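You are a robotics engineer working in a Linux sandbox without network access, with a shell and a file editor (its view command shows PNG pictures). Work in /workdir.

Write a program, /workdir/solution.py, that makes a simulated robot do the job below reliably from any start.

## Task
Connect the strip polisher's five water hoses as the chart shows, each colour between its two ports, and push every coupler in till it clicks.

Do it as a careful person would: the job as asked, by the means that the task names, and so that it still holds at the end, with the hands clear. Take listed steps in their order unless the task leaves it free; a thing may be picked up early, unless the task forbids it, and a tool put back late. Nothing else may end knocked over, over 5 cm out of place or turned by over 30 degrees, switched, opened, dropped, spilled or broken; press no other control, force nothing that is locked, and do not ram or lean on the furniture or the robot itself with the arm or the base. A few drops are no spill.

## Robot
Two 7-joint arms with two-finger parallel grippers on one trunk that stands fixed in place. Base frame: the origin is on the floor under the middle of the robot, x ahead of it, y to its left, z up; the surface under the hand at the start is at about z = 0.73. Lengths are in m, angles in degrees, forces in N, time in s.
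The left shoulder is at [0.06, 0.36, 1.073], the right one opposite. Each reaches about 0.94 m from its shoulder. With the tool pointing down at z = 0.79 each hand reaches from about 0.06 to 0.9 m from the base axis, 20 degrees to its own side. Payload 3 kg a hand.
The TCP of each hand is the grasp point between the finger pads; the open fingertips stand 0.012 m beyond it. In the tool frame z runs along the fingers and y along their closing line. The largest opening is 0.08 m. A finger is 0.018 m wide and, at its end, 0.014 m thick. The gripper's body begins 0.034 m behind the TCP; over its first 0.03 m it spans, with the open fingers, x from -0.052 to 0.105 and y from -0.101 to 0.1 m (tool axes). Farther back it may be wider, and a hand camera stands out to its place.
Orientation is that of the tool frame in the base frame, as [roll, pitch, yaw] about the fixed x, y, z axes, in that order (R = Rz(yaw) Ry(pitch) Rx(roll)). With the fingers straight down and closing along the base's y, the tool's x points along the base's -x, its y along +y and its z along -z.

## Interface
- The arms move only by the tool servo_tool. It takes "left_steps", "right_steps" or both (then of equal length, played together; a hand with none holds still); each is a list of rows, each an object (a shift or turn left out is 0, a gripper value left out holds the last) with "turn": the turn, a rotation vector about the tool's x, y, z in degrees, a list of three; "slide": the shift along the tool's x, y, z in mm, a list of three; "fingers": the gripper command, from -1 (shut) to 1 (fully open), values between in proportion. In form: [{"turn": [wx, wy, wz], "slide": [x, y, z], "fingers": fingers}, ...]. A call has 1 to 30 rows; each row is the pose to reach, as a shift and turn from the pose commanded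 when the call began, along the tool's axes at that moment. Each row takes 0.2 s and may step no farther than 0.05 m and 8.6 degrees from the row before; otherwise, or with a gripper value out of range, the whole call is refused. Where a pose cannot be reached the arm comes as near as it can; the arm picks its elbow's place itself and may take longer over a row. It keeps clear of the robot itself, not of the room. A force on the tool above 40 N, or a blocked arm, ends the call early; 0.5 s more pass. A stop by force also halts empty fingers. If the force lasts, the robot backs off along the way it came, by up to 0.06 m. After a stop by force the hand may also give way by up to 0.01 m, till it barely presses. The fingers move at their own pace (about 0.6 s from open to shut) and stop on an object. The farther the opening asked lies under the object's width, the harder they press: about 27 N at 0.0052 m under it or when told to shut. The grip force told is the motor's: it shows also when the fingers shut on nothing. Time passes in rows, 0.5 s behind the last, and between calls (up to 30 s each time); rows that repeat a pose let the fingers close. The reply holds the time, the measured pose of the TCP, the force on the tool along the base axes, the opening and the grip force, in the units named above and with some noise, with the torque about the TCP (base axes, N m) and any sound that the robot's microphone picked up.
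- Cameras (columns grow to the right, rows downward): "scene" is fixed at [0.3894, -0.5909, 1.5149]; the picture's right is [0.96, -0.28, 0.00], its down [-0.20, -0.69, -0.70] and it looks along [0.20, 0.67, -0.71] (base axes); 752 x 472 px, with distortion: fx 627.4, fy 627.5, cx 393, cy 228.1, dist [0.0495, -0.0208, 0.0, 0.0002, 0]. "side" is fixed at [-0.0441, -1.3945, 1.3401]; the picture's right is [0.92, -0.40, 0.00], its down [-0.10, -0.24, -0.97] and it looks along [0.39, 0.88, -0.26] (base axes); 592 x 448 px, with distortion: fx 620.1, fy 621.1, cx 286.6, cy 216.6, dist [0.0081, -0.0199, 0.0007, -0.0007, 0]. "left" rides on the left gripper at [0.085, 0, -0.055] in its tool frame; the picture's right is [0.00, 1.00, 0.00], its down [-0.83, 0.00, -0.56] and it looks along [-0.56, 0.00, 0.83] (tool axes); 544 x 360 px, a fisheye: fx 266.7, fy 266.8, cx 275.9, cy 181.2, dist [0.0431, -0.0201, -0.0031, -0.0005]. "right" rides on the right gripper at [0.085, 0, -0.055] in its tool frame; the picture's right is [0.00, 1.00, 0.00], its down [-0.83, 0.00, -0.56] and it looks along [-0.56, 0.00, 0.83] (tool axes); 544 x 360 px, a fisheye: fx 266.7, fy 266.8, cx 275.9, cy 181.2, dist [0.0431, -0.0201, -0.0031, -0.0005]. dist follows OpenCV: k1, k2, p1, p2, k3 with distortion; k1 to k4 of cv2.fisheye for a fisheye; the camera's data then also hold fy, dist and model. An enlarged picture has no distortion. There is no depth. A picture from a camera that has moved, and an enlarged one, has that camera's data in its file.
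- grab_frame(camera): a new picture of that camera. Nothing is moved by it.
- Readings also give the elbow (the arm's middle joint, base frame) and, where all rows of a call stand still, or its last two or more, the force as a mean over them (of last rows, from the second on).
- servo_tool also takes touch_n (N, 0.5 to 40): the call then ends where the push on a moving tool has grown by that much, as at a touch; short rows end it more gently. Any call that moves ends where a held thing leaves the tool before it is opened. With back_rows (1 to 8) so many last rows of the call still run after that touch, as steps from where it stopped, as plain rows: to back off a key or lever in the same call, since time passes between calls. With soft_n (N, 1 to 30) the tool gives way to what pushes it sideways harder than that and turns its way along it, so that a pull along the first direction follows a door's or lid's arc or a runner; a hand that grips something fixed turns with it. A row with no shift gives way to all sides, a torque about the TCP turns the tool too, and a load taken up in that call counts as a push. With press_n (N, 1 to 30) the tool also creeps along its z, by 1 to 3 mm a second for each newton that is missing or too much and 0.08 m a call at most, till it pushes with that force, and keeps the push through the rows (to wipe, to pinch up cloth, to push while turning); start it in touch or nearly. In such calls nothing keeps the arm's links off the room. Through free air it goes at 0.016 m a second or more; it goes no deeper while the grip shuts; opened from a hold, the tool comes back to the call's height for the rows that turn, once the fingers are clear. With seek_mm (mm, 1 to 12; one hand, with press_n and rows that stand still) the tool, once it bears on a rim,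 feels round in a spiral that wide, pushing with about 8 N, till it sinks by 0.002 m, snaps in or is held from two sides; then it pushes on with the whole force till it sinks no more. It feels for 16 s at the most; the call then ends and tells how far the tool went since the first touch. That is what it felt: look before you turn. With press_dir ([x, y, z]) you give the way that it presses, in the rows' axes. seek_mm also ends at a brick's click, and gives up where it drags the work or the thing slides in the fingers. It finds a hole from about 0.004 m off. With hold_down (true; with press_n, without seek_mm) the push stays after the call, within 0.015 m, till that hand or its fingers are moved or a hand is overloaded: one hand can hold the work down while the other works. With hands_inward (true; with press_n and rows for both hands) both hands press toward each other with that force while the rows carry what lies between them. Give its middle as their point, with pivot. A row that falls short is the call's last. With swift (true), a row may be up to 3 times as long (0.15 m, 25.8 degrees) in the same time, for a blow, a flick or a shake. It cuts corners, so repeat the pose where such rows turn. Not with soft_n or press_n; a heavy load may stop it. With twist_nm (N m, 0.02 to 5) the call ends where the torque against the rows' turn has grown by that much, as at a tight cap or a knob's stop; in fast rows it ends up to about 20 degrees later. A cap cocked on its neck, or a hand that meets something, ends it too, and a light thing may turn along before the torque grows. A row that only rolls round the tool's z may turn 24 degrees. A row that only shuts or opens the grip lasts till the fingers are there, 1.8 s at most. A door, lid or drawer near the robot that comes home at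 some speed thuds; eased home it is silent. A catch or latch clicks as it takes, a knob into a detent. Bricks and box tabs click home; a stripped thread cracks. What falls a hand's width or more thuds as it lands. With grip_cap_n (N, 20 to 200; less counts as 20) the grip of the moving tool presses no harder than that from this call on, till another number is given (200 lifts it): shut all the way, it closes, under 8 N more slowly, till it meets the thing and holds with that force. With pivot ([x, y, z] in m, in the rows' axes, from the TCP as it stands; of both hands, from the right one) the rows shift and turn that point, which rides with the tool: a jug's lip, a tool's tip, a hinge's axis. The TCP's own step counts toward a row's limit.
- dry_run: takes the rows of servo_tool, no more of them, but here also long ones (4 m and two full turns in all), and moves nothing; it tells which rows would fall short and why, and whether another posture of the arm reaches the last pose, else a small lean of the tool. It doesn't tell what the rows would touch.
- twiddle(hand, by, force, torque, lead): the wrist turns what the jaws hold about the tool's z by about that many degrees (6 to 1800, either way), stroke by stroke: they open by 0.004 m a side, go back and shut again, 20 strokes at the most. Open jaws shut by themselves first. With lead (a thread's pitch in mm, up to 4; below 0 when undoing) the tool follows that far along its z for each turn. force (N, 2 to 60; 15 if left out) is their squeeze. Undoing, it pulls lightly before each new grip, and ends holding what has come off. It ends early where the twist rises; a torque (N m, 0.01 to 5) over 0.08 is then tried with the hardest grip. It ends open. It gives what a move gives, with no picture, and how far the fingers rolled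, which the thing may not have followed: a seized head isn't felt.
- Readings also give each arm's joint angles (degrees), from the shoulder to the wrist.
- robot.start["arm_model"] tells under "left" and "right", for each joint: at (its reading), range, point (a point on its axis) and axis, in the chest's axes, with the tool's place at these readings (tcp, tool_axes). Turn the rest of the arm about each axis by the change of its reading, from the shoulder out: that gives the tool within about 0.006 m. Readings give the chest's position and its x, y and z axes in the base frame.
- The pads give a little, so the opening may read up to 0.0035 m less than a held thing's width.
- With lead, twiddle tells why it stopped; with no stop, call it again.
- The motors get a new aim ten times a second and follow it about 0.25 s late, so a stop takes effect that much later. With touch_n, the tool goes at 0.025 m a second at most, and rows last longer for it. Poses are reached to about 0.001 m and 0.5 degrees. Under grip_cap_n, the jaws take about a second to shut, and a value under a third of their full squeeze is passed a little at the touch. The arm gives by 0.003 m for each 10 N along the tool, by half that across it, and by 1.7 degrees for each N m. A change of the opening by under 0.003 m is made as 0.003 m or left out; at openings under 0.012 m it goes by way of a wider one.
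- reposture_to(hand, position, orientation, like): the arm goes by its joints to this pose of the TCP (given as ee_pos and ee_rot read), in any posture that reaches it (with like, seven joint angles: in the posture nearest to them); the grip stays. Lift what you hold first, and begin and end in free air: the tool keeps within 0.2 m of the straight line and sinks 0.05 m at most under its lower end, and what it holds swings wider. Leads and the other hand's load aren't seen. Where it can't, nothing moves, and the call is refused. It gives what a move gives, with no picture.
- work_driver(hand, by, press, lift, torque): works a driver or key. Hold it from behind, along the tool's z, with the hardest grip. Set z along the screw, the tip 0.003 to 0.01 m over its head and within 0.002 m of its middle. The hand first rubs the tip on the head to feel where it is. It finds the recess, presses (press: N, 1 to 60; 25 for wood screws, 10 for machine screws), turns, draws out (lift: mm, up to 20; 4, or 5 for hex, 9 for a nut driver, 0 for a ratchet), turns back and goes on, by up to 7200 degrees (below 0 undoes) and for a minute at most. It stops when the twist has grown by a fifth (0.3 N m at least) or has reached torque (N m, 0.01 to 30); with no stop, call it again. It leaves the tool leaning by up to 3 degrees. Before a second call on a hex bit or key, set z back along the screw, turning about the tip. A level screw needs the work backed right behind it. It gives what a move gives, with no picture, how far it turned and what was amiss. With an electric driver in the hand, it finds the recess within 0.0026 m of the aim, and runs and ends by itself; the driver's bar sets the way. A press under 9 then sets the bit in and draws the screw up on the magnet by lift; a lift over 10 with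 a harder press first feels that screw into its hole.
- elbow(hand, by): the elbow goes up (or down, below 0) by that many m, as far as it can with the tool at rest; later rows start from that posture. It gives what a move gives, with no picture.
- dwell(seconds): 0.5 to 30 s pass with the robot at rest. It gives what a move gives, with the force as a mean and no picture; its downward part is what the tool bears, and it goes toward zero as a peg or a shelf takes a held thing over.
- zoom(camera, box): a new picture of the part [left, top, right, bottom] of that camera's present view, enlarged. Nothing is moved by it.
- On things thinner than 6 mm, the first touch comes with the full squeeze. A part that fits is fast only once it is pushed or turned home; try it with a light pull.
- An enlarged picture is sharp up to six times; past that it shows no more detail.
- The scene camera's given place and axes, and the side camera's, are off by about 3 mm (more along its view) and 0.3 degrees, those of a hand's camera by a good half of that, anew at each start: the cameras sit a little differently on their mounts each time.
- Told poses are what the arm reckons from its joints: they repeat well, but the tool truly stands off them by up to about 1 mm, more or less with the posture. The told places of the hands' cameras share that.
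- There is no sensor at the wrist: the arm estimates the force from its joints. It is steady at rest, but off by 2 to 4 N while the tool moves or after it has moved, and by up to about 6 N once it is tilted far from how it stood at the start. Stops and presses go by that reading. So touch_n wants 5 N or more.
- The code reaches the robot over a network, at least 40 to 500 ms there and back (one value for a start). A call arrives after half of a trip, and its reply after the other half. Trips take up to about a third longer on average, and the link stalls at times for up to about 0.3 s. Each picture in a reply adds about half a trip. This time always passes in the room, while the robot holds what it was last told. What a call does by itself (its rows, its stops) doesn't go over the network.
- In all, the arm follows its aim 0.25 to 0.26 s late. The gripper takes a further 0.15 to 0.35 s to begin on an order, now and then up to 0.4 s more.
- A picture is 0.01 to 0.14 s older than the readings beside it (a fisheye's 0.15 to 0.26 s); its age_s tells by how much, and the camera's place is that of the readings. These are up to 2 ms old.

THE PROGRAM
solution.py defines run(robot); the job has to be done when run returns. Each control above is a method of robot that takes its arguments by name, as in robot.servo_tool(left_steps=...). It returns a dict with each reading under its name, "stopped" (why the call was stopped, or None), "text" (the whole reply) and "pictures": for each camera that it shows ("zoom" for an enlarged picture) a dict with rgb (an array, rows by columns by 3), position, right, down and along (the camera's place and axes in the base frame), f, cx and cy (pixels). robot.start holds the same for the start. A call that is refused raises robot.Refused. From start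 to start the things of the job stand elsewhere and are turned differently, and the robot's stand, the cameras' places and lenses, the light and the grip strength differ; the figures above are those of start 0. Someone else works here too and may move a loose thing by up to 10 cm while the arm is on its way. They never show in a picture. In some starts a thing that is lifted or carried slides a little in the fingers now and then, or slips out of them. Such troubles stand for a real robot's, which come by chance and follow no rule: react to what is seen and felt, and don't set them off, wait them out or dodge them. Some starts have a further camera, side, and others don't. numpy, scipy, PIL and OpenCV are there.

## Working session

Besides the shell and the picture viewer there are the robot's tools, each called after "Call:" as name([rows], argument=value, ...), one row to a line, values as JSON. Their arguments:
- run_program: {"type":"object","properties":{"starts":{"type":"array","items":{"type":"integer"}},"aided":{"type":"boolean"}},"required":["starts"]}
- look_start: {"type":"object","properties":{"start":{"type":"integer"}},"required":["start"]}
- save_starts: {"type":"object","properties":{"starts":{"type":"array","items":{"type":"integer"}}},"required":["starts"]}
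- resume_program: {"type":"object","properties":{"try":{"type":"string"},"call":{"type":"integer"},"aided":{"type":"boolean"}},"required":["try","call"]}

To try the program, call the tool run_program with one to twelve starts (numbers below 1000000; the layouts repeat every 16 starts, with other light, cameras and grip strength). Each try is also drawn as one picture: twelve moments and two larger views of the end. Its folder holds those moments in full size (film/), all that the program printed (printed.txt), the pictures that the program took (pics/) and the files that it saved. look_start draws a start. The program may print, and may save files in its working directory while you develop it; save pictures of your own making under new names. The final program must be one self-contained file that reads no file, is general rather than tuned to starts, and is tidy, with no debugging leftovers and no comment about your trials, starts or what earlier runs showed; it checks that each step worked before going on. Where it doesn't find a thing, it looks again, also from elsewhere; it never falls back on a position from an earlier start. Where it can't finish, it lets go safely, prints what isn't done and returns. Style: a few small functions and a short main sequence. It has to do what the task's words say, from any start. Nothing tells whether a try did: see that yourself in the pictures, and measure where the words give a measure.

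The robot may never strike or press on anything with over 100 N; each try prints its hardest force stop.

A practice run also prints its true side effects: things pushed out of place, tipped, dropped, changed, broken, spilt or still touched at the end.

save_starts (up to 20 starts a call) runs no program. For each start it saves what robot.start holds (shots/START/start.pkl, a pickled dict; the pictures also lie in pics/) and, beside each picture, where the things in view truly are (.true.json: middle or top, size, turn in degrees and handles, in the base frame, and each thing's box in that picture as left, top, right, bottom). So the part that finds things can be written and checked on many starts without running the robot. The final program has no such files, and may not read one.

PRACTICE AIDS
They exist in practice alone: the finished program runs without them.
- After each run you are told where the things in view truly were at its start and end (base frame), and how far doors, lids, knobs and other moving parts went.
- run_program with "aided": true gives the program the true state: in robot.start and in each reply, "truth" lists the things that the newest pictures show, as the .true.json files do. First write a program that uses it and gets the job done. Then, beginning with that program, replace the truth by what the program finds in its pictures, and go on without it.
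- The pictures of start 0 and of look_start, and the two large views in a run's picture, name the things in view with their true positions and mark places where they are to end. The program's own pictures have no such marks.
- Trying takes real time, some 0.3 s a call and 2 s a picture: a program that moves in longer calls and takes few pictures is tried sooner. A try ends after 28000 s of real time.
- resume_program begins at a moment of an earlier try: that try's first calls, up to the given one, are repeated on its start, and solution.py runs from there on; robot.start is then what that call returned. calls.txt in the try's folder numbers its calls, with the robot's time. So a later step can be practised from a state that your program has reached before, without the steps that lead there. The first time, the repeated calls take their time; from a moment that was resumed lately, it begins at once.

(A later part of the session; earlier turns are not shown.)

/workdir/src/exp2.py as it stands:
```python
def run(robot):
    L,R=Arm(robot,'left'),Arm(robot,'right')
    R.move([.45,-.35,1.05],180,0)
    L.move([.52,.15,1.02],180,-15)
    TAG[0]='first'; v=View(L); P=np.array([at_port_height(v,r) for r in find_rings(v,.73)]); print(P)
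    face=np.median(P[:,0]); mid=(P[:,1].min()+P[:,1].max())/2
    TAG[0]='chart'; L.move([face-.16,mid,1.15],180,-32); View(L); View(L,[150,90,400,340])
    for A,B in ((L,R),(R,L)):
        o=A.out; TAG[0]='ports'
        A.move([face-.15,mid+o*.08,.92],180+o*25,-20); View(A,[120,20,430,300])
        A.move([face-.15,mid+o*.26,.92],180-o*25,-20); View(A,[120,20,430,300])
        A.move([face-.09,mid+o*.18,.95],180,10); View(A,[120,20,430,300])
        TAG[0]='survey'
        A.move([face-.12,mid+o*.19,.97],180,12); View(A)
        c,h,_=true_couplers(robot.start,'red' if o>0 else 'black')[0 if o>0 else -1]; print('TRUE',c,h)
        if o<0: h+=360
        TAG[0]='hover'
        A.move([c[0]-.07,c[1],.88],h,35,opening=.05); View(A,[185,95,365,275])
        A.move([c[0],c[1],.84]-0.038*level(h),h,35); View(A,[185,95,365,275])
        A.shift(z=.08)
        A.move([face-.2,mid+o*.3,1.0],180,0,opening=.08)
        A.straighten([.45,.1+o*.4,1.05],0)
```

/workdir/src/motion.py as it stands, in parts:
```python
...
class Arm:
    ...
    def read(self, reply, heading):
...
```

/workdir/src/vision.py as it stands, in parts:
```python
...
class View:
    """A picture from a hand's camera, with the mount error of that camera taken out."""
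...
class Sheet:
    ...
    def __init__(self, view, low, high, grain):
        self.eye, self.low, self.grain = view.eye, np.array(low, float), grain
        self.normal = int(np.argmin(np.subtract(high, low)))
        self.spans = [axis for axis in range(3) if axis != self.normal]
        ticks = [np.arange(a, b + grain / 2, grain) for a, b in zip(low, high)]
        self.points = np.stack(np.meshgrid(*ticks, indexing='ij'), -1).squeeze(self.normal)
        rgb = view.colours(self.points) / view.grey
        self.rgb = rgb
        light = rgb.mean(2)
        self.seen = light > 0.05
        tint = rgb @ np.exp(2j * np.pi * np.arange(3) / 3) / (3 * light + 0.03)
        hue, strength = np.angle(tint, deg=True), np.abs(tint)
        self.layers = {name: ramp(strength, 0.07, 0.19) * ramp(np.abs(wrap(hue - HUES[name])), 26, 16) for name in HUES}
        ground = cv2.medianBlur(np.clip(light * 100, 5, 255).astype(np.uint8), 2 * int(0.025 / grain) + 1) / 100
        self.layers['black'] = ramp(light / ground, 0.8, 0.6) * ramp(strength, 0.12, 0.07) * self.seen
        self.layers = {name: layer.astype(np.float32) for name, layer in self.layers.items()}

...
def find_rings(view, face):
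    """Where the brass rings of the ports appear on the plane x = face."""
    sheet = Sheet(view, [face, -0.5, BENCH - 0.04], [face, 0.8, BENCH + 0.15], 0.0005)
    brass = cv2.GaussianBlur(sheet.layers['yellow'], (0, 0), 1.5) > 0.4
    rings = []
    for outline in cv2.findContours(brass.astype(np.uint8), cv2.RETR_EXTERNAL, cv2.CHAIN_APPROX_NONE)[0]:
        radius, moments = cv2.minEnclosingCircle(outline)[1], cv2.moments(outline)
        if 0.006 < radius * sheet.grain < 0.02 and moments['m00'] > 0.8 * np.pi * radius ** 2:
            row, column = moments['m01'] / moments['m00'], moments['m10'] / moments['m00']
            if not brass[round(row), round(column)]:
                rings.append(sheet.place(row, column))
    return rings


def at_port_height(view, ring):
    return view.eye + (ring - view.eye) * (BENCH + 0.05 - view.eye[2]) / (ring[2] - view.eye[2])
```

View /workdir/tmp/b.png

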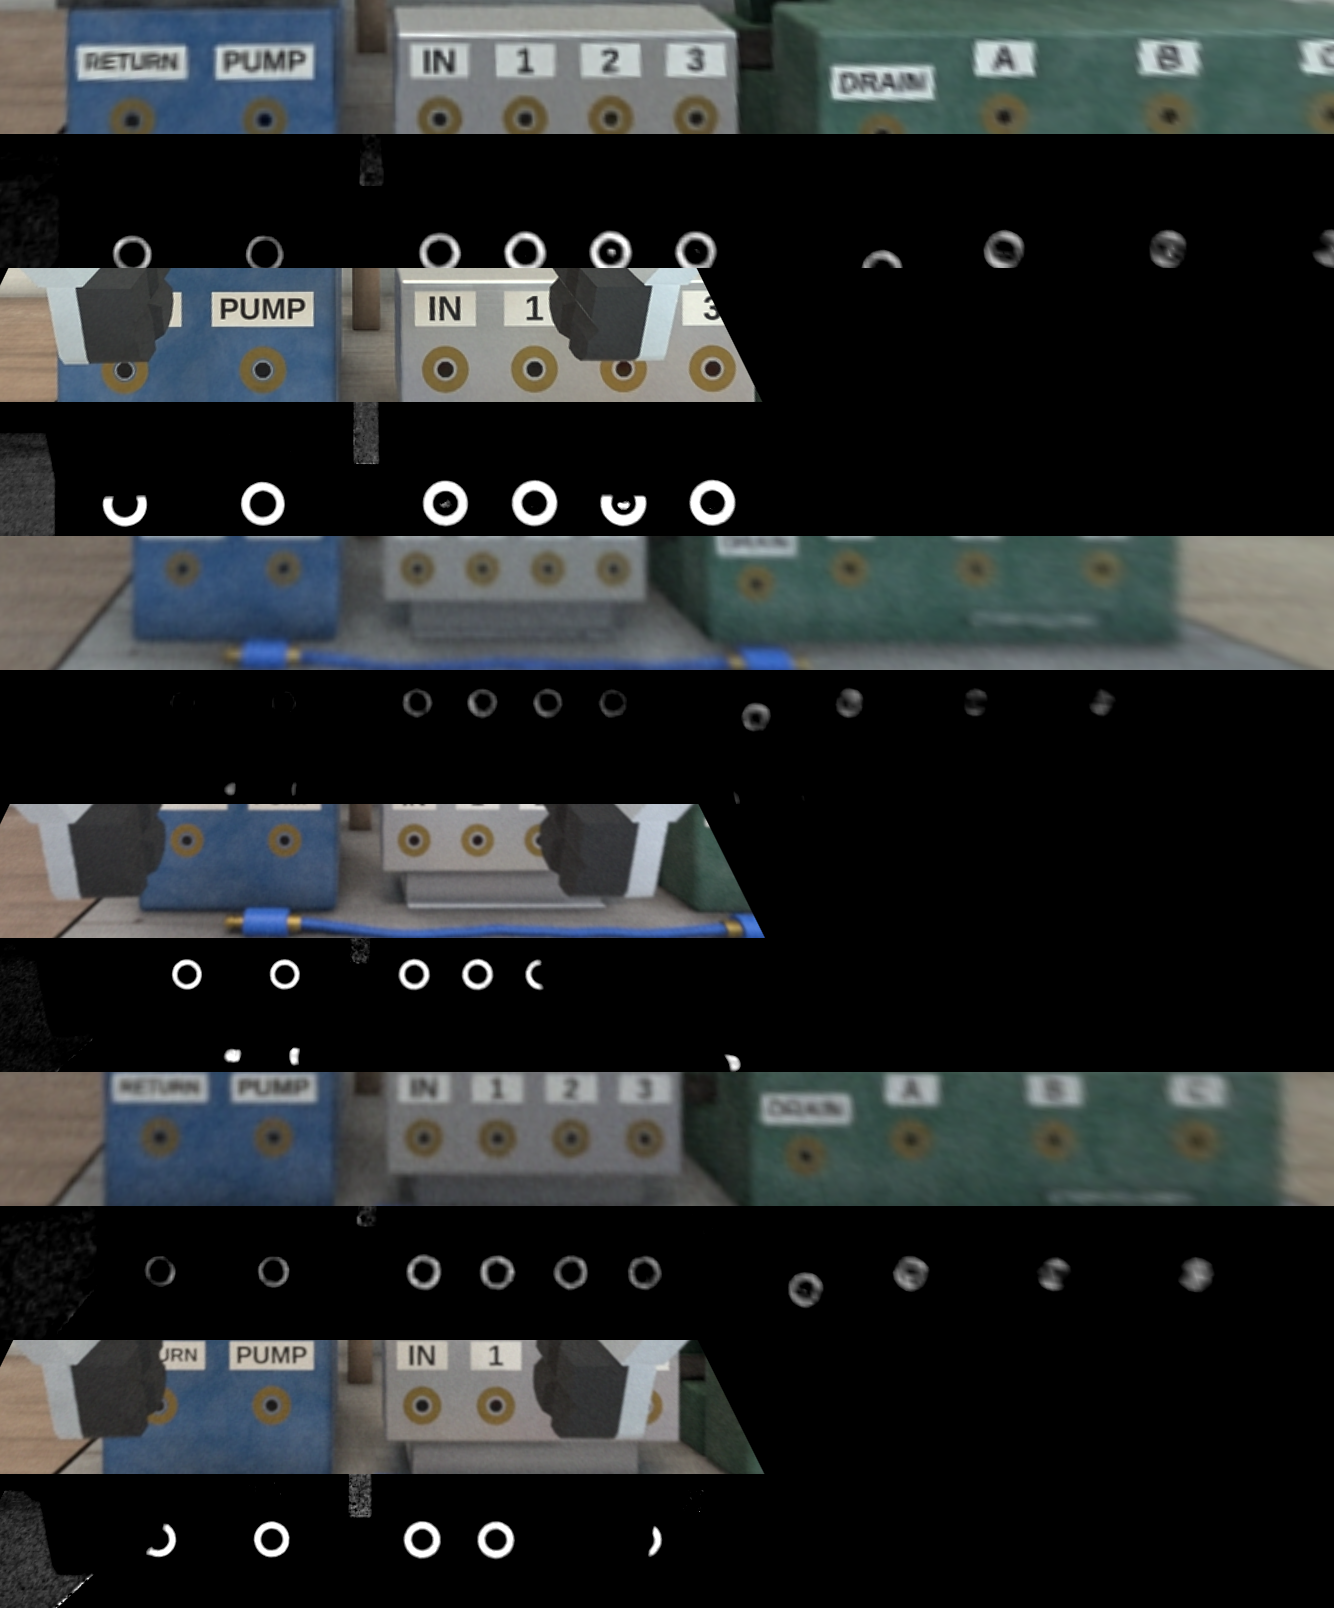

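```bash
cd /workdir; python - <<'E'
s=open('src/vision.py').read()
s=s.replace("            if not brass[round(row), round(column)]:\n","            middle = round(row), round(column)\n            if sheet.light[middle] < 0.8 * sheet.light[middle[0], middle[1] + round(0.7 * radius)]:\n")
s=s.replace("        light = rgb.mean(2)\n","        light = self.light = rgb.mean(2)\n")
open('src/vision.py','w').write(s)
s=open('src/exp2.py').read()
s=s.replace("v=View(L); P=np.array([at_port_height(v,r) for r in find_rings(v,.73)]); print(P)","View(L); P=np.array([at_port_height(v,r) for v in (View(L,[50,60,290,300]),View(L,[260,60,500,300])) for r in find_rings(v,.73)]); print(P)")
open('src/exp2.py','w').write(s)
E
cat src/motion.py src/vision.py src/dbg.py src/exp2.py > solution.py
```

```text
(no output)
```

Call:
run_program(starts=[0,5,7,8,12,15], aided=true)

```text
start 0: the program ran to its end; ended at 50 s after 38 calls; force stops 0; side effects: none; picture: runs/008_start0/film.png
truly, at the start (base frame, m): blue hose middle [0.618, 0.231, 0.734]; blue coupler middle [0.613, 0.388, 0.738], turned -5.0 degrees; blue coupler middle [0.623, 0.074, 0.738], turned -4.0 degrees; yellow hose middle [0.587, 0.096, 0.735]; yellow coupler middle [0.574, 0.368, 0.738], turned 7.0 degrees; yellow coupler middle [0.577, -0.176, 0.738], turned 19.0 degrees; red hose middle [0.587, 0.036, 0.734]; red coupler middle [0.554, 0.286, 0.738], turned 0.0 degrees; red coupler middle [0.627, -0.213, 0.738], turned 6.0 degrees; black hose middle [0.509, 0.159, 0.734]; black coupler middle [0.539, 0.44, 0.738], turned -7.0 degrees; black coupler middle [0.479, -0.123, 0.738], turned -8.0 degrees; green hose middle [0.428, 0.065, 0.734]; green coupler middle [0.42, 0.247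, 0.738], turned -2.0 degrees; green coupler middle [0.438, -0.117, 0.738], turned -3.0 degrees
truly, at the end (base frame, m): blue hose middle [0.618, 0.231, 0.734]; blue coupler middle [0.613, 0.388, 0.738], turned -5.0 degrees; blue coupler middle [0.623, 0.074, 0.738], turned -4.0 degrees; yellow hose middle [0.587, 0.096, 0.735]; yellow coupler middle [0.574, 0.368, 0.738], turned 7.0 degrees; yellow coupler middle [0.577, -0.176, 0.738], turned 19.0 degrees; red hose middle [0.587, 0.036, 0.734]; red coupler middle [0.554, 0.286, 0.738], turned 0.0 degrees; red coupler middle [0.627, -0.213, 0.738], turned 6.0 degrees; black hose middle [0.509, 0.159, 0.734]; black coupler middle [0.539, 0.44, 0.738], turned -7.0 degrees; black coupler middle [0.479, -0.123, 0.738], turned -8.0 degrees; green hose middle [0.428, 0.065, 0.734]; green coupler middle [0.42, 0.247, 0.738], turned -2.0 degrees; green coupler middle [0.438, -0.117, 0.738], turned -3.0 degrees; slotted rail middle [0.433, 0.72, 0.742], turned -89.0 degrees
 146 -40  22  77] 
   l t 13.9 goal [0.5285 0.4005 0.92  ] [155. -20.] err [-0.9  0.2  0. ] 0.1 -0.3 F [0.3 3.1 1.4] w 0.0799 q [-10  -2   7 152  39  15 -64] 
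   l t 16.5 goal [0.5885 0.3205 0.95  ] [180.  10.] err [ 0.2  0.5 -0.9] 0.3 0.3 F [-0.9  1.1  2.7] w 0.0799 q [ -7  11  11 121  -2  58   6] 
   l t 17.7 goal [0.5585 0.3305 0.97  ] [180.  12.] err [-0.4  0.8  0.2] -0.2 -0.1 F [1.  0.7 1.3] w 0.0799 q [ -8   5  11 126  -1  61   4] 
TRUE [0.554 0.286 0.738] 90.0
   l t 20.9 goal [0.484 0.286 0.88 ] [90. 35.] err [-0.4 -1.   1. ] -0.1 -0.1 F [ 0.2 -0.1  1.8] w 0.05 q [  2   8  18 141 -44  55 -36] 
   l t 22.3 goal [0.554 0.248 0.84 ] [90. 35.] err [ 0.9  1.1 -0.8] 0.3 -0.1 F [-1.   1.1 -0.3] w 0.05 q [  8  24  14 124 -46  58 -34] 
   l t 24.3 goal [0.5549 0.2491 0.9192] [90. 35.] err [-0.3 -1.8 -0.4] -0.1 0.3 F [-1.7 -0.5  0.2] w 0.05 q [  7  14  16 125 -41  64 -41] 
   l t 27.5 goal [0.4785 0.4405 1.    ] [180.   0.] err [-0.   0.4 -0.2] 0.0 -0.0 F [ 2.6 -1.7  1.4] w 0.0799 q [-12 -15   1 147   0  48 -11] 
   l t 28.5 goal [0.45 0.5  1.05] [180.   0.] err [ 0.5 -0.6  0.2] -0.0 -0.2 F [ 0.   0.3 -0.8] w 0.0799 q [-20 -22   0 145   0  57 -20] 
   r t 32.1 goal [0.5285 0.0605 0.92  ] [155. -20.] err [ 0.1 -1.   0.9] 0.1 0.1 F [-1.8  0.   0.2] w 0.0799 q [ 27  24  19 113 -39  44  98] 
   r t 35.0 goal [ 0.5285 -0.1195  0.92  ] [205. -20.] err [-0.2  1.8 -0.2] -0.4 -0.2 F [-0.9 -0.2  1.2] w 0.0799 q [ -4   7  29 144 -18  10  17] 
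   r t 37.6 goal [ 0.5885 -0.0395  0.95  ] [180.  10.] err [-0.4 -0.7 -0.6] 0.3 0.1 F [ 0.2  0.1 -0.8] w 0.0799 q [  5  27  29 102  -8  63  36] 
   r t 39.4 goal [ 0.5585 -0.0495  0.97  ] [180.  12.] err [-0.3  0.9 -0.1] -0.2 -0.2 F [-0.2 -0.1  0.5] w 0.0799 q [  3  21  30 108  -4  64  34] 
TRUE [ 0.479 -0.123  0.738] -94.96974072811031
   r t 42.6 goal [ 0.409 -0.123  0.88 ] [265.  35.] err [-0.5 -1.1  0.2] 0.2 0.1 F [-1.5 -0.2 -2.6] w 0.05 q [  6  15  37 133 -34  68 -19] 
   r t 44.1 goal [ 0.4823 -0.0851  0.84  ] [265.  35.] err [ 0.3 -0.5 -0.3] 0.1 0.2 F [-1.1  0.6 -1.8] w 0.05 q [ 10  32  33 115 -42  74 -17] 
   r t 45.3 goal [ 0.4826 -0.0856  0.9197] [265.  35.] err [0.8 0.3 0.6] 0.2 -0.2 F [-0.5  0.3 -2.2] w 0.05 q [  8  23  36 115 -36  79 -23] 
   r t 48.3 goal [ 0.4785 -0.1595  1.    ] [180.   0.] err [-0.9  0.4 -0.7] -0.5 0.1 F [-0.3  1.2  1.3] w 0.0799 q [ -6 -10  31 140   7  49  21] 
   r t 49.9 goal [ 0.45 -0.3   1.05] [180.   0.] err [0.2 0.4 0. ] -0.1 0.1 F [-0.8 -0.3 -0.1] w 0.0799 q [  4 -26   4 148   2  58   7]

start 5: the program ran to its end; ended at 59 s after 38 calls; force stops 0; side effects: none; picture: runs/008_start5/film.png
truly, at the start (base frame, m): blue hose middle [0.653, 0.276, 0.734]; blue coupler middle [0.652, 0.433, 0.738], turned -7.0 degrees; blue coupler middle [0.653, 0.118, 0.738], turned -6.0 degrees; yellow hose middle [0.571, 0.209, 0.734]; yellow coupler middle [0.563, 0.481, 0.738], turned -5.0 degrees; yellow coupler middle [0.576, -0.063, 0.738], turned -4.0 degrees; red hose middle [0.529, 0.235, 0.734]; red coupler middle [0.52, 0.487, 0.738], turned -1.0 degrees; red coupler middle [0.537, -0.018, 0.738], turned 0.0 degrees; black hose middle [0.468, 0.177, 0.734]; black coupler middle [0.435, 0.457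, 0.738], turned -1.0 degrees; black coupler middle [0.503, -0.104, 0.738], turned 5.0 degrees; green hose middle [0.464, 0.163, 0.737]; green coupler middle [0.544, 0.326, 0.739], turned -129.0 degrees; green coupler middle [0.42, -0.012, 0.738], turned 2.0 degrees
truly, at the end (base frame, m): blue hose middle [0.653, 0.276, 0.734]; blue coupler middle [0.652, 0.433, 0.738], turned -7.0 degrees; blue coupler middle [0.653, 0.118, 0.738], turned -6.0 degrees; yellow hose middle [0.571, 0.209, 0.734]; yellow coupler middle [0.563, 0.481, 0.738], turned -5.0 degrees; yellow coupler middle [0.576, -0.063, 0.738], turned -4.0 degrees; red hose middle [0.529, 0.235, 0.734]; red coupler middle [0.52, 0.487, 0.738], turned -1.0 degrees; red coupler middle [0.537, -0.018, 0.738], turned 0.0 degrees; black hose middle [0.468, 0.177, 0.734]; black coupler middle [0.435, 0.457, 0.738], turned -1.0 degrees; black coupler middle [0.503, -0.104, 0.738], turned 5.0 degrees; green hose middle [0.464, 0.163, 0.737]; green coupler middle [0.544, 0.326, 0.739], turned -129.0 degrees; green coupler middle [0.42, -0.012, 0.738], turned 2.0 degrees; slotted rail middle [0.433, 0.82, 0.742], turned -89.0 degrees
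24  -1  31 150 -38  17  67] 
   l t 16.2 goal [0.5287 0.4675 0.92  ] [155. -20.] err [ 0.3 -2.   0.2] -0.0 0.1 F [-1.4  2.   1.3] w 0.08 q [-18   0   6 148  38  19 -72] 
   l t 18.7 goal [0.5887 0.3875 0.95  ] [180.  10.] err [-0.5  1.2  0. ] -0.0 -0.1 F [-0.3  0.9  0.5] w 0.08 q [ -6  11   4 122  -1  57  -2] 
   l t 20.2 goal [0.5587 0.3975 0.97  ] [180.  12.] err [ 0.  -0.3 -1.1] -0.2 -0.1 F [ 0.6  1.1 -0.6] w 0.08 q [ -7   6   3 126  -1  61  -4] 
TRUE [0.52  0.487 0.738] 92.48955292199916
   l t 24.7 goal [0.45  0.487 0.88 ] [92. 35.] err [0.  0.5 1.6] 0.2 -0.2 F [-0.3  0.2  1.1] w 0.05 q [-10   0   0 152 -60  41 -46] 
   l t 27.5 goal [0.5217 0.449  0.84  ] [92. 35.] err [-0.8  0.5 -0.4] -0.1 0.2 F [-0.1  1.1  0.9] w 0.05 q [ -6  16   3 138 -59  43 -41] 
   l t 30.0 goal [0.5209 0.4495 0.9196] [92. 35.] err [ 0.4 -0.3  0. ] 0.0 -0.2 F [-0.9  1.3 -0.3] w 0.05 q [ -6   4   4 140 -50  49 -51] 
   l t 33.3 goal [0.4787 0.5075 1.    ] [180.   0.] err [-0.7 -0.4  0.5] -0.1 -0.1 F [-0.4 -0.1  0.7] w 0.08 q [-15 -13  -4 144  -2  48 -18] 
   l t 34.7 goal [0.45 0.5  1.05] [180.   0.] err [-0.2 -0.3 -0.3] -0.2 -0.2 F [-0.7  0.6  0.2] w 0.08 q [-20 -22   0 145   0  57 -20] 
   r t 38.2 goal [0.5287 0.1275 0.92  ] [155. -20.] err [ 2.7 -0.9 -1.7] -0.4 0.3 F [-0.2  0.  -2. ] w 0.08 q [ 42  31   8 100 -32  49  95] 
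   r t 41.0 goal [ 0.5287 -0.0525  0.92  ] [205. -20.] err [ 0.1  0.2 -1. ] 0.1 -0.6 F [ 0.6  1.8 -2.4] w 0.08 q [ 13  11  18 138 -24  12  28] 
   r t 43.6 goal [0.5887 0.0275 0.95  ] [180.  10.] err [ 0.3 -0.5 -0.3] -0.0 0.1 F [-0.2 -0.6 -0.2] w 0.08 q [18 32 20 92 -6 66 39] 
   r t 45.2 goal [0.5587 0.0175 0.97  ] [180.  12.] err [ 0.1 -0.6 -1.1] -0.1 -0.2 F [ 0.8 -0.6 -1.1] w 0.08 q [16 26 22 99 -2 66 38] 
TRUE [ 0.503 -0.104  0.738] -82.56859202882748
   r t 49.2 goal [ 0.433 -0.104  0.88 ] [277.  35.] err [-0.7  0.1  1.7] 0.4 0.2 F [ 0.  -2.4 -0.5] w 0.05 q [ 16  16  29 130 -39  66 -27] 
   r t 51.2 goal [ 0.4981 -0.0663  0.84  ] [277.  35.] err [ 0.  -0.2 -0.5] -0.1 -0.2 F [-0.9 -2.6  0.1] w 0.05 q [ 19  31  25 114 -44  68 -26] 
   r t 53.2 goal [ 0.4981 -0.0665  0.9195] [277.  35.] err [ 0.  -0.8  0.2] 0.0 -0.1 F [-1.2 -2.9 -0.5] w 0.05 q [ 17  22  27 115 -38  74 -32] 
   r t 56.7 goal [ 0.4787 -0.0925  1.    ] [180.   0.] err [-0.2  0.6 -0.4] -0.3 -0.1 F [-0.9  0.9 -1.3] w 0.08 q [  9  -4  24 134   2  49  31] 
   r t 59.2 goal [ 0.45 -0.3   1.05] [180.   0.] err [ 0.3  0.8 -0.5] -0.0 -0.1 F [-0.2  0.   0.1] w 0.08 q [  4 -26   5 148   2  57   7]

start 7: the program ran to its end; ended at 46 s after 38 calls; force stops 0; side effects: none; picture: runs/008_start7/film.png
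truly, at the start (base frame, m): blue hose middle [0.749, 0.239, 0.734]; blue coupler middle [0.753, 0.397, 0.738], turned -8.0 degrees; blue coupler middle [0.744, 0.082, 0.738], turned -8.0 degrees; yellow hose middle [0.711, 0.162, 0.734]; yellow coupler middle [0.713, 0.434, 0.738], turned -7.0 degrees; yellow coupler middle [0.706, -0.111, 0.738], turned -7.0 degrees; red hose middle [0.644, 0.056, 0.734]; red coupler middle [0.637, 0.308, 0.738], turned 3.0 degrees; red coupler middle [0.648, -0.197, 0.738], turned 6.0 degrees; black hose middle [0.596, 0.065, 0.735]; black coupler middle [0.595, 0.347, 0.738], turned 1.0 degrees; black coupler middle [0.61, -0.218, 0.738], turned 12.0 degrees; green hose middle [0.582, 0.208, 0.735]; green coupler middle [0.547, 0.386, 0.738], turned 17.0 degrees; green coupler middle [0.588, 0.026, 0.739], turned -109.0 degrees
truly, at the end (base frame, m): blue hose middle [0.749, 0.239, 0.734]; blue coupler middle [0.753, 0.397, 0.738], turned -8.0 degrees; blue coupler middle [0.744, 0.082, 0.738], turned -8.0 degrees; yellow hose middle [0.711, 0.162, 0.734]; yellow coupler middle [0.713, 0.434, 0.738], turned -7.0 degrees; yellow coupler middle [0.706, -0.111, 0.738], turned -7.0 degrees; red hose middle [0.644, 0.056, 0.734]; red coupler middle [0.637, 0.308, 0.738], turned 3.0 degrees; red coupler middle [0.648, -0.197, 0.738], turned 6.0 degrees; black hose middle [0.596, 0.065, 0.735]; black coupler middle [0.595, 0.347, 0.738], turned 1.0 degrees; black coupler middle [0.61, -0.218, 0.738], turned 12.0 degrees; green hose middle [0.582, 0.208, 0.735]; green coupler middle [0.547, 0.386, 0.738], turned 17.0 degrees; green coupler middle [0.588, 0.026, 0.739], turned -109.0 degrees; slotted rail middle [0.533, 0.72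, 0.742], turned -89.0 degrees
-40  32  78] 
   l t 12.8 goal [0.629  0.3227 0.92  ] [155. -20.] err [-0.1 -1.8 -0.9] 0.4 -0.2 F [-1.4 -2.3  0.3] w 0.08 q [-44  17  46 136 -13  14 -15] 
   l t 14.7 goal [0.689  0.2427 0.95  ] [180.  10.] err [-0.3  0.3  0.6] -0.0 0.2 F [-0.1 -0.6  0.9] w 0.08 q [-18  33  33  95 -16  68  20] 
   l t 15.7 goal [0.659  0.2527 0.97  ] [180.  12.] err [-0.   1.  -1.1] 0.1 -0.2 F [-0.6  0.1 -0.9] w 0.08 q [-21  27  35 101 -13  69  19] 
TRUE [0.637 0.308 0.738] 92.6025622024998
   l t 19.7 goal [0.567 0.308 0.88 ] [93. 35.] err [0.3 0.5 0.9] -0.4 -0.3 F [-0.7  0.7 -0.8] w 0.0499 q [-21  22  38 125 -53  64 -36] 
   l t 21.2 goal [0.6387 0.27   0.84  ] [93. 35.] err [-0.4  0.7  0.6] 0.1 0.3 F [ 0.1  0.4 -0.5] w 0.0499 q [-13  39  34 106 -58  71 -34] 
   l t 22.4 goal [0.6383 0.2707 0.9206] [93. 35.] err [0.4 0.3 0.4] -0.3 -0.1 F [-1.2  0.8  0.5] w 0.0499 q [-15  30  37 108 -52  75 -40] 
   l t 25.4 goal [0.579  0.3627 1.    ] [180.   0.] err [-0.   0.4 -0.6] 0.6 0.0 F [0.5 0.5 1.7] w 0.08 q [-36   0  36 130   0  50   0] 
   l t 27.3 goal [0.45 0.5  1.05] [180.   0.] err [-0.1  0.4  0.6] -0.2 -0.1 F [-0.9 -1.5 -0.7] w 0.08 q [-20 -22   0 145   0  57 -20] 
   r t 29.9 goal [ 0.629  -0.0173  0.92  ] [155. -20.] err [ 1.  -0.7 -0.1] -0.6 0.2 F [ 1.4  1.1 -2.1] w 0.08 q [ 28  27   6 107 -32  40  82] 
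   r t 32.3 goal [ 0.629  -0.1973  0.92  ] [205. -20.] err [ 1.3 -0.4 -1.2] 0.4 -0.4 F [ 1.9  0.2 -1.6] w 0.08 q [-14  17  28 132 -13  14  -2] 
   r t 34.2 goal [ 0.689  -0.1173  0.95  ] [180.  10.] err [0.5 0.3 0.9] -0.1 -0.1 F [-0.9  2.2  0.1] w 0.08 q [  4  36  22  85 -10  70  26] 
   r t 35.2 goal [ 0.659  -0.1273  0.97  ] [180.  12.] err [-0.  -0.4 -1.2] -0.0 -0.1 F [-0.5  1.2 -1.7] w 0.08 q [ 1 30 23 92 -7 71 25] 
TRUE [ 0.61  -0.218  0.738] -87.51044707800084
   r t 38.4 goal [ 0.54  -0.218  0.88 ] [272.  35.] err [-0.5  0.7  0.4] 0.3 -0.2 F [ 1.5  1.7 -0.6] w 0.0499 q [  0  20  26 125 -46  63 -35] 
   r t 39.9 goal [ 0.6083 -0.18    0.84  ] [272.  35.] err [-0.   0.   0.1] -0.2 -0.1 F [ 0.8  3.3 -0.1] w 0.0499 q [  6  35  23 107 -49  68 -34] 
   r t 41.1 goal [ 0.6083 -0.18    0.9201] [272.  35.] err [ 0.9 -0.8  0.4] 0.1 -0.1 F [ 1.9  1.6 -1.4] w 0.0499 q [  3  27  27 108 -45  73 -40] 
   r t 44.3 goal [ 0.579  -0.2373  1.    ] [180.   0.] err [-0.2  0.5 -0.3] -0.4 -0.2 F [ 1.1  2.9 -2.1] w 0.08 q [ -9   2  22 127  -2  51  15] 
   r t 46.1 goal [ 0.45 -0.3   1.05] [180.   0.] err [ 0.  -0.1  0.1] 0.0 0.1 F [-0.5  0.9 -1.5] w 0.08 q [  4 -26   4 148   2  58   7]

start 8: the program ran to its end; ended at 46 s after 38 calls; force stops 0; side effects: none; picture: runs/008_start8/film.png
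truly, at the start (base frame, m): blue hose middle [0.616, 0.106, 0.734]; blue coupler middle [0.601, 0.262, 0.738], turned 5.0 degrees; blue coupler middle [0.619, -0.052, 0.738], turned 0.0 degrees; yellow hose middle [0.597, 0.078, 0.734]; yellow coupler middle [0.587, 0.351, 0.738], turned -2.0 degrees; yellow coupler middle [0.613, -0.194, 0.738], turned -1.0 degrees; red hose middle [0.525, 0.072, 0.734]; red coupler middle [0.53, 0.324, 0.738], turned -4.0 degrees; red coupler middle [0.518, -0.181, 0.738], turned -3.0 degrees; black hose middle [0.434, 0.08, 0.734]; black coupler middle [0.426, 0.362, 0.738], turned -4.0 degrees; black coupler middle [0.442, -0.203, 0.738], turned -3.0 degrees; green hose middle [0.461, 0.081, 0.734]; green coupler middle [0.46, 0.263, 0.738], turned -4.0 degrees; green coupler middle [0.464, -0.102, 0.738], turned -6.0 degrees
truly, at the end (base frame, m): blue hose middle [0.616, 0.106, 0.734]; blue coupler middle [0.601, 0.262, 0.738], turned 5.0 degrees; blue coupler middle [0.619, -0.052, 0.738], turned 0.0 degrees; yellow hose middle [0.597, 0.078, 0.734]; yellow coupler middle [0.587, 0.351, 0.738], turned -2.0 degrees; yellow coupler middle [0.613, -0.194, 0.738], turned -1.0 degrees; red hose middle [0.525, 0.072, 0.734]; red coupler middle [0.53, 0.324, 0.738], turned -4.0 degrees; red coupler middle [0.518, -0.181, 0.738], turned -3.0 degrees; black hose middle [0.434, 0.08, 0.734]; black coupler middle [0.426, 0.362, 0.738], turned -4.0 degrees; black coupler middle [0.442, -0.203, 0.738], turned -3.0 degrees; green hose middle [0.461, 0.081, 0.734]; green coupler middle [0.46, 0.263, 0.738], turned -4.0 degrees; green coupler middle [0.464, -0.102, 0.738], turned -6.0 degrees; slotted rail middle [0.433, 0.72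, 0.742], turned -89.0 degrees
 goal [0.5273 0.4036 0.92  ] [155. -20.] err [ 0.3 -0.3  0.9] -0.4 -0.1 F [ 0.4 -1.2 -2.5] w 0.0799 q [-10  -2   7 152  38  16 -64] 
   l t 14.5 goal [0.5873 0.3236 0.95  ] [180.  10.] err [ 0.4  0.5 -0.8] 0.4 0.2 F [-1.   0.8 -1.5] w 0.0799 q [ -7  11  11 122  -2  58   6] 
   l t 15.6 goal [0.5573 0.3336 0.97  ] [180.  12.] err [ 0.5 -0.1 -1.3] -0.3 0.0 F [ 1.1  1.  -1.8] w 0.0799 q [ -8   5  10 126   0  61   3] 
TRUE [0.53  0.324 0.738] 87.39743779750019
   l t 18.9 goal [0.46  0.324 0.88 ] [87. 35.] err [-0.8 -0.6  1.1] 0.0 0.1 F [ 0.7  0.  -1. ] w 0.0502 q [  0   3  16 148 -48  50 -38] 
   l t 20.3 goal [0.5283 0.286  0.84  ] [87. 35.] err [ 0.4  0.9 -0.9] 0.2 0.1 F [0.5 1.  0.4] w 0.0502 q [  2  19  16 132 -51  53 -34] 
   l t 21.6 goal [0.5287 0.2869 0.9191] [88. 35.] err [-0.3  0.   1. ] -0.2 -0.2 F [ 2.   0.5 -3.2] w 0.0502 q [  1   8  18 134 -43  58 -44] 
   l t 24.9 goal [0.4773 0.4436 1.    ] [180.   0.] err [-0.8  0.1 -0.3] 0.1 -0.5 F [ 0.5  0.5 -3.1] w 0.0799 q [-15 -16   3 148   1  48 -12] 
   l t 26.0 goal [0.45 0.5  1.05] [180.   0.] err [ 0.3 -0.2  0. ] -0.1 -0.0 F [ 0.5 -0.2 -0.9] w 0.0799 q [-20 -22   0 145   0  57 -20] 
   r t 28.8 goal [0.5273 0.0636 0.92  ] [155. -20.] err [-0.9 -0.4 -1. ] -0.2 0.1 F [ 0.1 -0.8  3. ] w 0.0799 q [ 24  25  23 112 -41  46  99] 
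   r t 31.1 goal [ 0.5273 -0.1164  0.92  ] [205. -20.] err [ 1.4 -0.7 -0.8] 0.2 -0.1 F [-0.4  1.2  3.8] w 0.0799 q [ -9   8  34 144 -20  10  18] 
   r t 33.1 goal [ 0.5873 -0.0364  0.95  ] [180.  10.] err [-1.   0.2  0.8] 0.1 0.2 F [-1.   0.7  3.7] w 0.0799 q [  2  28  33 102 -10  63  38] 
   r t 34.4 goal [ 0.5573 -0.0464  0.97  ] [180.  12.] err [ 0.5  0.5 -0.4] -0.3 -0.5 F [ 0.8 -0.3  2.4] w 0.0799 q [ -1  22  34 108  -6  64  36] 
TRUE [ 0.442 -0.203  0.738] -87.51044707800085
   r t 37.7 goal [ 0.372 -0.203  0.88 ] [272.  35.] err [ 0.2 -0.9  1.8] 0.3 -0.1 F [0.1 1.1 1.1] w 0.0502 q [ -6  -1  45 151 -33  56 -30] 
   r t 39.1 goal [ 0.4403 -0.165   0.84  ] [272.  35.] err [ 0.1 -0.2 -1.5] 0.0 0.3 F [-1.9  0.4  3.5] w 0.0502 q [ -3  21  39 135 -48  63 -20] 
   r t 40.4 goal [ 0.4404 -0.1652  0.9185] [273.  35.] err [-0.6 -0.2  1. ] -0.2 -0.3 F [-0.4  0.8  1.3] w 0.0502 q [ -6   7  44 136 -36  66 -31] 
   r t 43.7 goal [ 0.4773 -0.1564  1.    ] [180.   0.] err [ 0.3  0.1 -0.1] -0.2 -0.1 F [0.3 0.7 2.2] w 0.0799 q [-16 -12  41 140  10  49  19] 
   r t 45.6 goal [ 0.45 -0.3   1.05] [180.   0.] err [-0.1  0.4  0.2] -0.1 -0.0 F [1.1 1.3 2.9] w 0.0799 q [  4 -26   4 148   2  58   7]

start 12: the program ran to its end; ended at 45 s after 38 calls; force stops 0; side effects: none; picture: runs/008_start12/film.png
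truly, at the start (base frame, m): blue hose middle [0.684, 0.259, 0.734]; blue coupler middle [0.67, 0.416, 0.738], turned -2.0 degrees; blue coupler middle [0.697, 0.102, 0.738], turned -1.0 degrees; yellow hose middle [0.643, 0.16, 0.734]; yellow coupler middle [0.631, 0.432, 0.738], turned 2.0 degrees; yellow coupler middle [0.64, -0.112, 0.738], turned -3.0 degrees; red hose middle [0.587, 0.079, 0.734]; red coupler middle [0.595, 0.332, 0.738], turned -3.0 degrees; red coupler middle [0.578, -0.173, 0.738], turned -3.0 degrees; black hose middle [0.615, 0.228, 0.735]; black coupler middle [0.583, 0.506, 0.738], turned 3.0 degrees; black coupler middle [0.694, -0.037, 0.739], turned -60.0 degrees; green hose middle [0.486, 0.167, 0.734]; green coupler middle [0.475, 0.349, 0.738], turned -1.0 degrees; green coupler middle [0.5, -0.015, 0.738], turned -2.0 degrees
truly, at the end (base frame, m): blue hose middle [0.684, 0.259, 0.734]; blue coupler middle [0.67, 0.416, 0.738], turned -2.0 degrees; blue coupler middle [0.697, 0.102, 0.738], turned -1.0 degrees; yellow hose middle [0.643, 0.16, 0.734]; yellow coupler middle [0.631, 0.432, 0.738], turned 2.0 degrees; yellow coupler middle [0.64, -0.112, 0.738], turned -3.0 degrees; red hose middle [0.587, 0.079, 0.734]; red coupler middle [0.595, 0.332, 0.738], turned -3.0 degrees; red coupler middle [0.578, -0.173, 0.738], turned -3.0 degrees; black hose middle [0.615, 0.228, 0.735]; black coupler middle [0.583, 0.506, 0.738], turned 3.0 degrees; black coupler middle [0.694, -0.037, 0.739], turned -60.0 degrees; green hose middle [0.486, 0.167, 0.734]; green coupler middle [0.475, 0.349, 0.738], turned -1.0 degrees; green coupler middle [0.5, -0.015, 0.738], turned -2.0 degrees; slotted rail middle [0.483, 0.77, 0.742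], turned -89.0 degrees

   l t 11.0 goal [0.5773 0.4552 0.92  ] [155. -20.] err [ 0.2 -0.4  0. ] -0.5 -0.2 F [ 1.1 -2.1  1.6] w 0.0801 q [-50   8  39 142  25  18 -60] 
   l t 12.7 goal [0.6373 0.3752 0.95  ] [180.  10.] err [0.9 0.8 0.1] 0.5 0.2 F [-1.1  1.2  0.6] w 0.0801 q [-26  20  27 110 -11  62   6] 
   l t 13.7 goal [0.6073 0.3852 0.97  ] [180.  12.] err [-0.3 -0.5 -0.6] -0.0 -0.2 F [ 0.3 -0.1  1.1] w 0.0801 q [-28  14  27 115  -7  64   3] 
TRUE [0.595 0.332 0.738] 87.51044707800085
   l t 16.8 goal [0.525 0.332 0.88 ] [88. 35.] err [-0.4 -0.3  0. ] -0.3 0.0 F [0.  1.  0.3] w 0.0501 q [-21  13  34 137 -54  55 -39] 
   l t 18.1 goal [0.5933 0.294  0.84  ] [88. 35.] err [1.1 1.2 0.5] 0.3 -0.1 F [-1.1 -0.3 -0.9] w 0.0501 q [-16  30  33 120 -59  63 -35] 
   l t 19.2 goal [0.5944 0.2952 0.9205] [88. 35.] err [-1.   0.3  0.2] -0.2 -0.2 F [ 0.   0.  -0.4] w 0.0501 q [-18  19  36 121 -51  65 -43] 
   l t 22.5 goal [0.5273 0.4952 1.    ] [180.   0.] err [-0.5 -0.7  0.2] 0.1 -0.5 F [ 0.8 -0.2  1.7] w 0.0801 q [-39  -6  23 136   3  49 -18] 
   l t 24.0 goal [0.45 0.5  1.05] [180.   0.] err [-0.3  0.3 -0.3] -0.1 -0.1 F [ 1.1 -0.9 -0.2] w 0.0801 q [-20 -22   0 145   0  57 -20] 
   r t 27.5 goal [0.5773 0.1152 0.92  ] [155. -20.] err [ 0.3 -0.7 -1.2] -0.1 -0.1 F [-1.  -0.3 -0.3] w 0.0801 q [ 35  34  13  95 -35  50  93] 
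   r t 29.6 goal [ 0.5773 -0.0648  0.92  ] [205. -20.] err [ 0.4 -0.2 -0.2] 0.5 -0.2 F [1.7 0.6 0.4] w 0.0801 q [  2  17  26 130 -27  16  24] 
   r t 31.5 goal [0.6373 0.0152 0.95  ] [180.  10.] err [ 0.9  0.  -0.7] -0.5 0.2 F [-1.  -2.  -2.5] w 0.0801 q [ 13  40  26  81 -11  71  39] 
   r t 33.1 goal [0.6073 0.0052 0.97  ] [180.  12.] err [-0.  -0.4 -0.2] 0.3 -0.1 F [-0.3 -0.2 -0.2] w 0.0801 q [10 33 27 89 -8 71 38] 
TRUE [ 0.694 -0.037  0.739] -59.931417178137785
   r t 37.0 goal [ 0.624 -0.037  0.88 ] [300.  35.] err [0.3 0.4 0.2] 0.1 -0.1 F [-3.3  0.5  1. ] w 0.0501 q [ 13  39  30  98 -58  69 -49] 
   r t 38.8 goal [ 0.675  -0.0041  0.84  ] [300.  35.] err [ 0.1 -0.4  0.6] -0.3 0.1 F [-2.8  0.2  0.1] w 0.0501 q [ 19  53  26  79 -60  72 -52] 
   r t 39.9 goal [ 0.6751 -0.0045  0.9206] [300.  35.] err [-0.2 -0.6 -0.2] 0.0 -0.1 F [-1.6  0.5 -1.3] w 0.0501 q [ 18  45  28  80 -56  76 -57] 
   r t 43.7 goal [ 0.5273 -0.1048  1.    ] [180.   0.] err [-0.1 -0.5  0.4] -0.2 -0.1 F [ 0.1 -0.2 -0.4] w 0.0801 q [ -2   2  31 127  -2  51  30] 
   r t 45.2 goal [ 0.45 -0.3   1.05] [180.   0.] err [ 0.6 -0.5  0.2] 0.0 -0.1 F [ 0.7  0.7 -1.2] w 0.0801 q [  4 -26   4 148   2  58   7]

start 15: the program ran to its end; ended at 46 s after 38 calls; force stops 0; side effects: none; picture: runs/008_start15/film.png
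truly, at the start (base frame, m): blue hose middle [0.746, 0.271, 0.734]; blue coupler middle [0.747, 0.428, 0.738], turned -4.0 degrees; blue coupler middle [0.755, 0.114, 0.738], turned 1.0 degrees; yellow hose middle [0.714, 0.164, 0.735]; yellow coupler middle [0.663, 0.431, 0.739], turned -73.0 degrees; yellow coupler middle [0.74, -0.107, 0.738], turned 4.0 degrees; red hose middle [0.674, 0.25, 0.734]; red coupler middle [0.617, 0.496, 0.738], turned 10.0 degrees; red coupler middle [0.698, 0.0, 0.738], turned -1.0 degrees; black hose middle [0.64, 0.258, 0.737]; black coupler middle [0.719, 0.528, 0.738], turned 160.0 degrees; black coupler middle [0.613, -0.017, 0.738], turned 10.0 degrees; green hose middle [0.604, 0.067, 0.736]; green coupler middle [0.608, 0.25, 0.738], turned 159.0 degrees; green coupler middle [0.599, -0.115, 0.738], turned 6.0 degrees
truly, at the end (base frame, m): blue hose middle [0.746, 0.271, 0.734]; blue coupler middle [0.747, 0.428, 0.738], turned -4.0 degrees; blue coupler middle [0.755, 0.114, 0.738], turned 1.0 degrees; yellow hose middle [0.714, 0.164, 0.735]; yellow coupler middle [0.663, 0.431, 0.739], turned -73.0 degrees; yellow coupler middle [0.74, -0.107, 0.738], turned 4.0 degrees; red hose middle [0.674, 0.25, 0.734]; red coupler middle [0.617, 0.496, 0.738], turned 10.0 degrees; red coupler middle [0.698, 0.0, 0.738], turned -1.0 degrees; black hose middle [0.64, 0.258, 0.737]; black coupler middle [0.719, 0.528, 0.738], turned 160.0 degrees; black coupler middle [0.613, -0.017, 0.738], turned 10.0 degrees; green hose middle [0.604, 0.067, 0.736]; green coupler middle [0.608, 0.25, 0.738], turned 159.0 degrees; green coupler middle [0.599, -0.115, 0.738], turned 6.0 degrees; slotted rail middle [0.533, 0.77, 0.742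], turned -89.0 degrees
 -36  22  64] 
   l t 12.2 goal [0.6281 0.453  0.92  ] [155. -20.] err [-0.2 -0.5  1.2] -0.1 -0.0 F [-0.4 -1.1  0. ] w 0.0799 q [-56  17  45 133   1  18 -40] 
   l t 14.2 goal [0.6881 0.373  0.95  ] [180.  10.] err [ 0.8  0.4 -0.3] 0.1 0.3 F [-1.6  1.1 -0.6] w 0.0799 q [-25  30  28  97 -15  67   8] 
   l t 15.4 goal [0.6581 0.383  0.97  ] [180.  12.] err [-1.2  0.1 -0.4] 0.1 -0.1 F [-0.9  0.3  0.8] w 0.0799 q [-28  24  29 103 -12  69   6] 
TRUE [0.617 0.496 0.738] 102.80426606528675
   l t 18.4 goal [0.547 0.496 0.88 ] [103.  35.] err [1.5 0.2 0.4] -0.3 0.3 F [-2.3  2.9 -0.9] w 0.05 q [-33  17  27 130 -56  55 -43] 
   l t 19.7 goal [0.6254 0.4589 0.84  ] [103.  35.] err [-1.1  0.7 -0.1] 0.2 -0.1 F [-2.2  1.2 -0.3] w 0.05 q [-26  32  26 113 -57  62 -40] 
   l t 20.9 goal [0.6243 0.4596 0.9199] [103.  35.] err [0.4 0.  0.1] -0.2 -0.2 F [0.  2.9 0.1] w 0.05 q [-27  23  28 115 -50  65 -47] 
   l t 23.6 goal [0.5781 0.493  1.    ] [180.   0.] err [0.2 0.3 0.6] 0.4 0.4 F [-1.7  1.  -0.3] w 0.0799 q [-42   3  28 126  -2  52 -13] 
   l t 25.3 goal [0.45 0.5  1.05] [180.   0.] err [-0.2  0.1  0. ] 0.1 -0.0 F [0.2 0.8 0.8] w 0.0799 q [-20 -22   0 145   0  57 -20] 
   r t 28.6 goal [0.6281 0.113  0.92  ] [155. -20.] err [ 0.3 -1.3 -0.8] -0.2 -0.0 F [ 1.2  1.1 -2. ] w 0.0799 q [ 35  40  11  85 -33  52  87] 
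   r t 30.9 goal [ 0.6281 -0.067   0.92  ] [205. -20.] err [ 0.   0.2 -0.8] 0.2 -0.1 F [-0.6  1.7 -2.3] w 0.0799 q [  1  23  26 121 -27  20  22] 
   r t 32.7 goal [0.6881 0.013  0.95  ] [180.  10.] err [0.6 0.5 0.7] 0.1 0.2 F [ 0.6  1.  -1. ] w 0.0799 q [ 15  50  24  64 -13  79  36] 
   r t 34.4 goal [0.6581 0.003  0.97  ] [180.  12.] err [ 0.2 -0.  -0.1] -0.0 -0.2 F [ 0.7  1.1 -0.1] w 0.0799 q [ 12  42  25  74 -10  77  36] 
TRUE [ 0.613 -0.017  0.738] -82.23483398157467
   r t 38.5 goal [ 0.543 -0.017  0.88 ] [278.  35.] err [-0.6 -0.4 -0.2] -0.2 -0.2 F [ 1.2  1.1 -1.6] w 0.05 q [ 16  38  32  98 -46  80 -29] 
   r t 39.8 goal [0.6079 0.0207 0.84  ] [278.  35.] err [ 0.2 -0.6  0. ] -0.1 0.1 F [ 0.3  0.8 -2.8] w 0.05 q [ 24  54  28  76 -49  85 -34] 
   r t 41.0 goal [0.6081 0.0201 0.92  ] [278.  35.] err [0.2 1.4 1. ] 0.2 -0.2 F [ 0.6  0.7 -1.6] w 0.05 q [ 22  47  31  76 -48  91 -37] 
   r t 44.4 goal [ 0.5781 -0.107   1.    ] [180.   0.] err [-0.1 -0.1 -0.2] -0.3 0.2 F [-0.5  1.1 -2.2] w 0.0799 q [ -1  10  28 118  -6  54  31] 
   r t 46.2 goal [ 0.45 -0.3   1.05] [180.   0.] err [-0.5 -0.3  0.2] 0.1 -0.2 F [ 0.4  1.7 -1.2] w 0.0799 q [  4 -26   4 148   2  57   7]
```

```bash
ls /workdir/runs
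```

```text
002_start0
003_start0
004_start0
005_start0
006_start6
007_start0
007_start13
007_start7
007_start9
008_start0
008_start12
008_start15
008_start5
008_start7
008_start8
```

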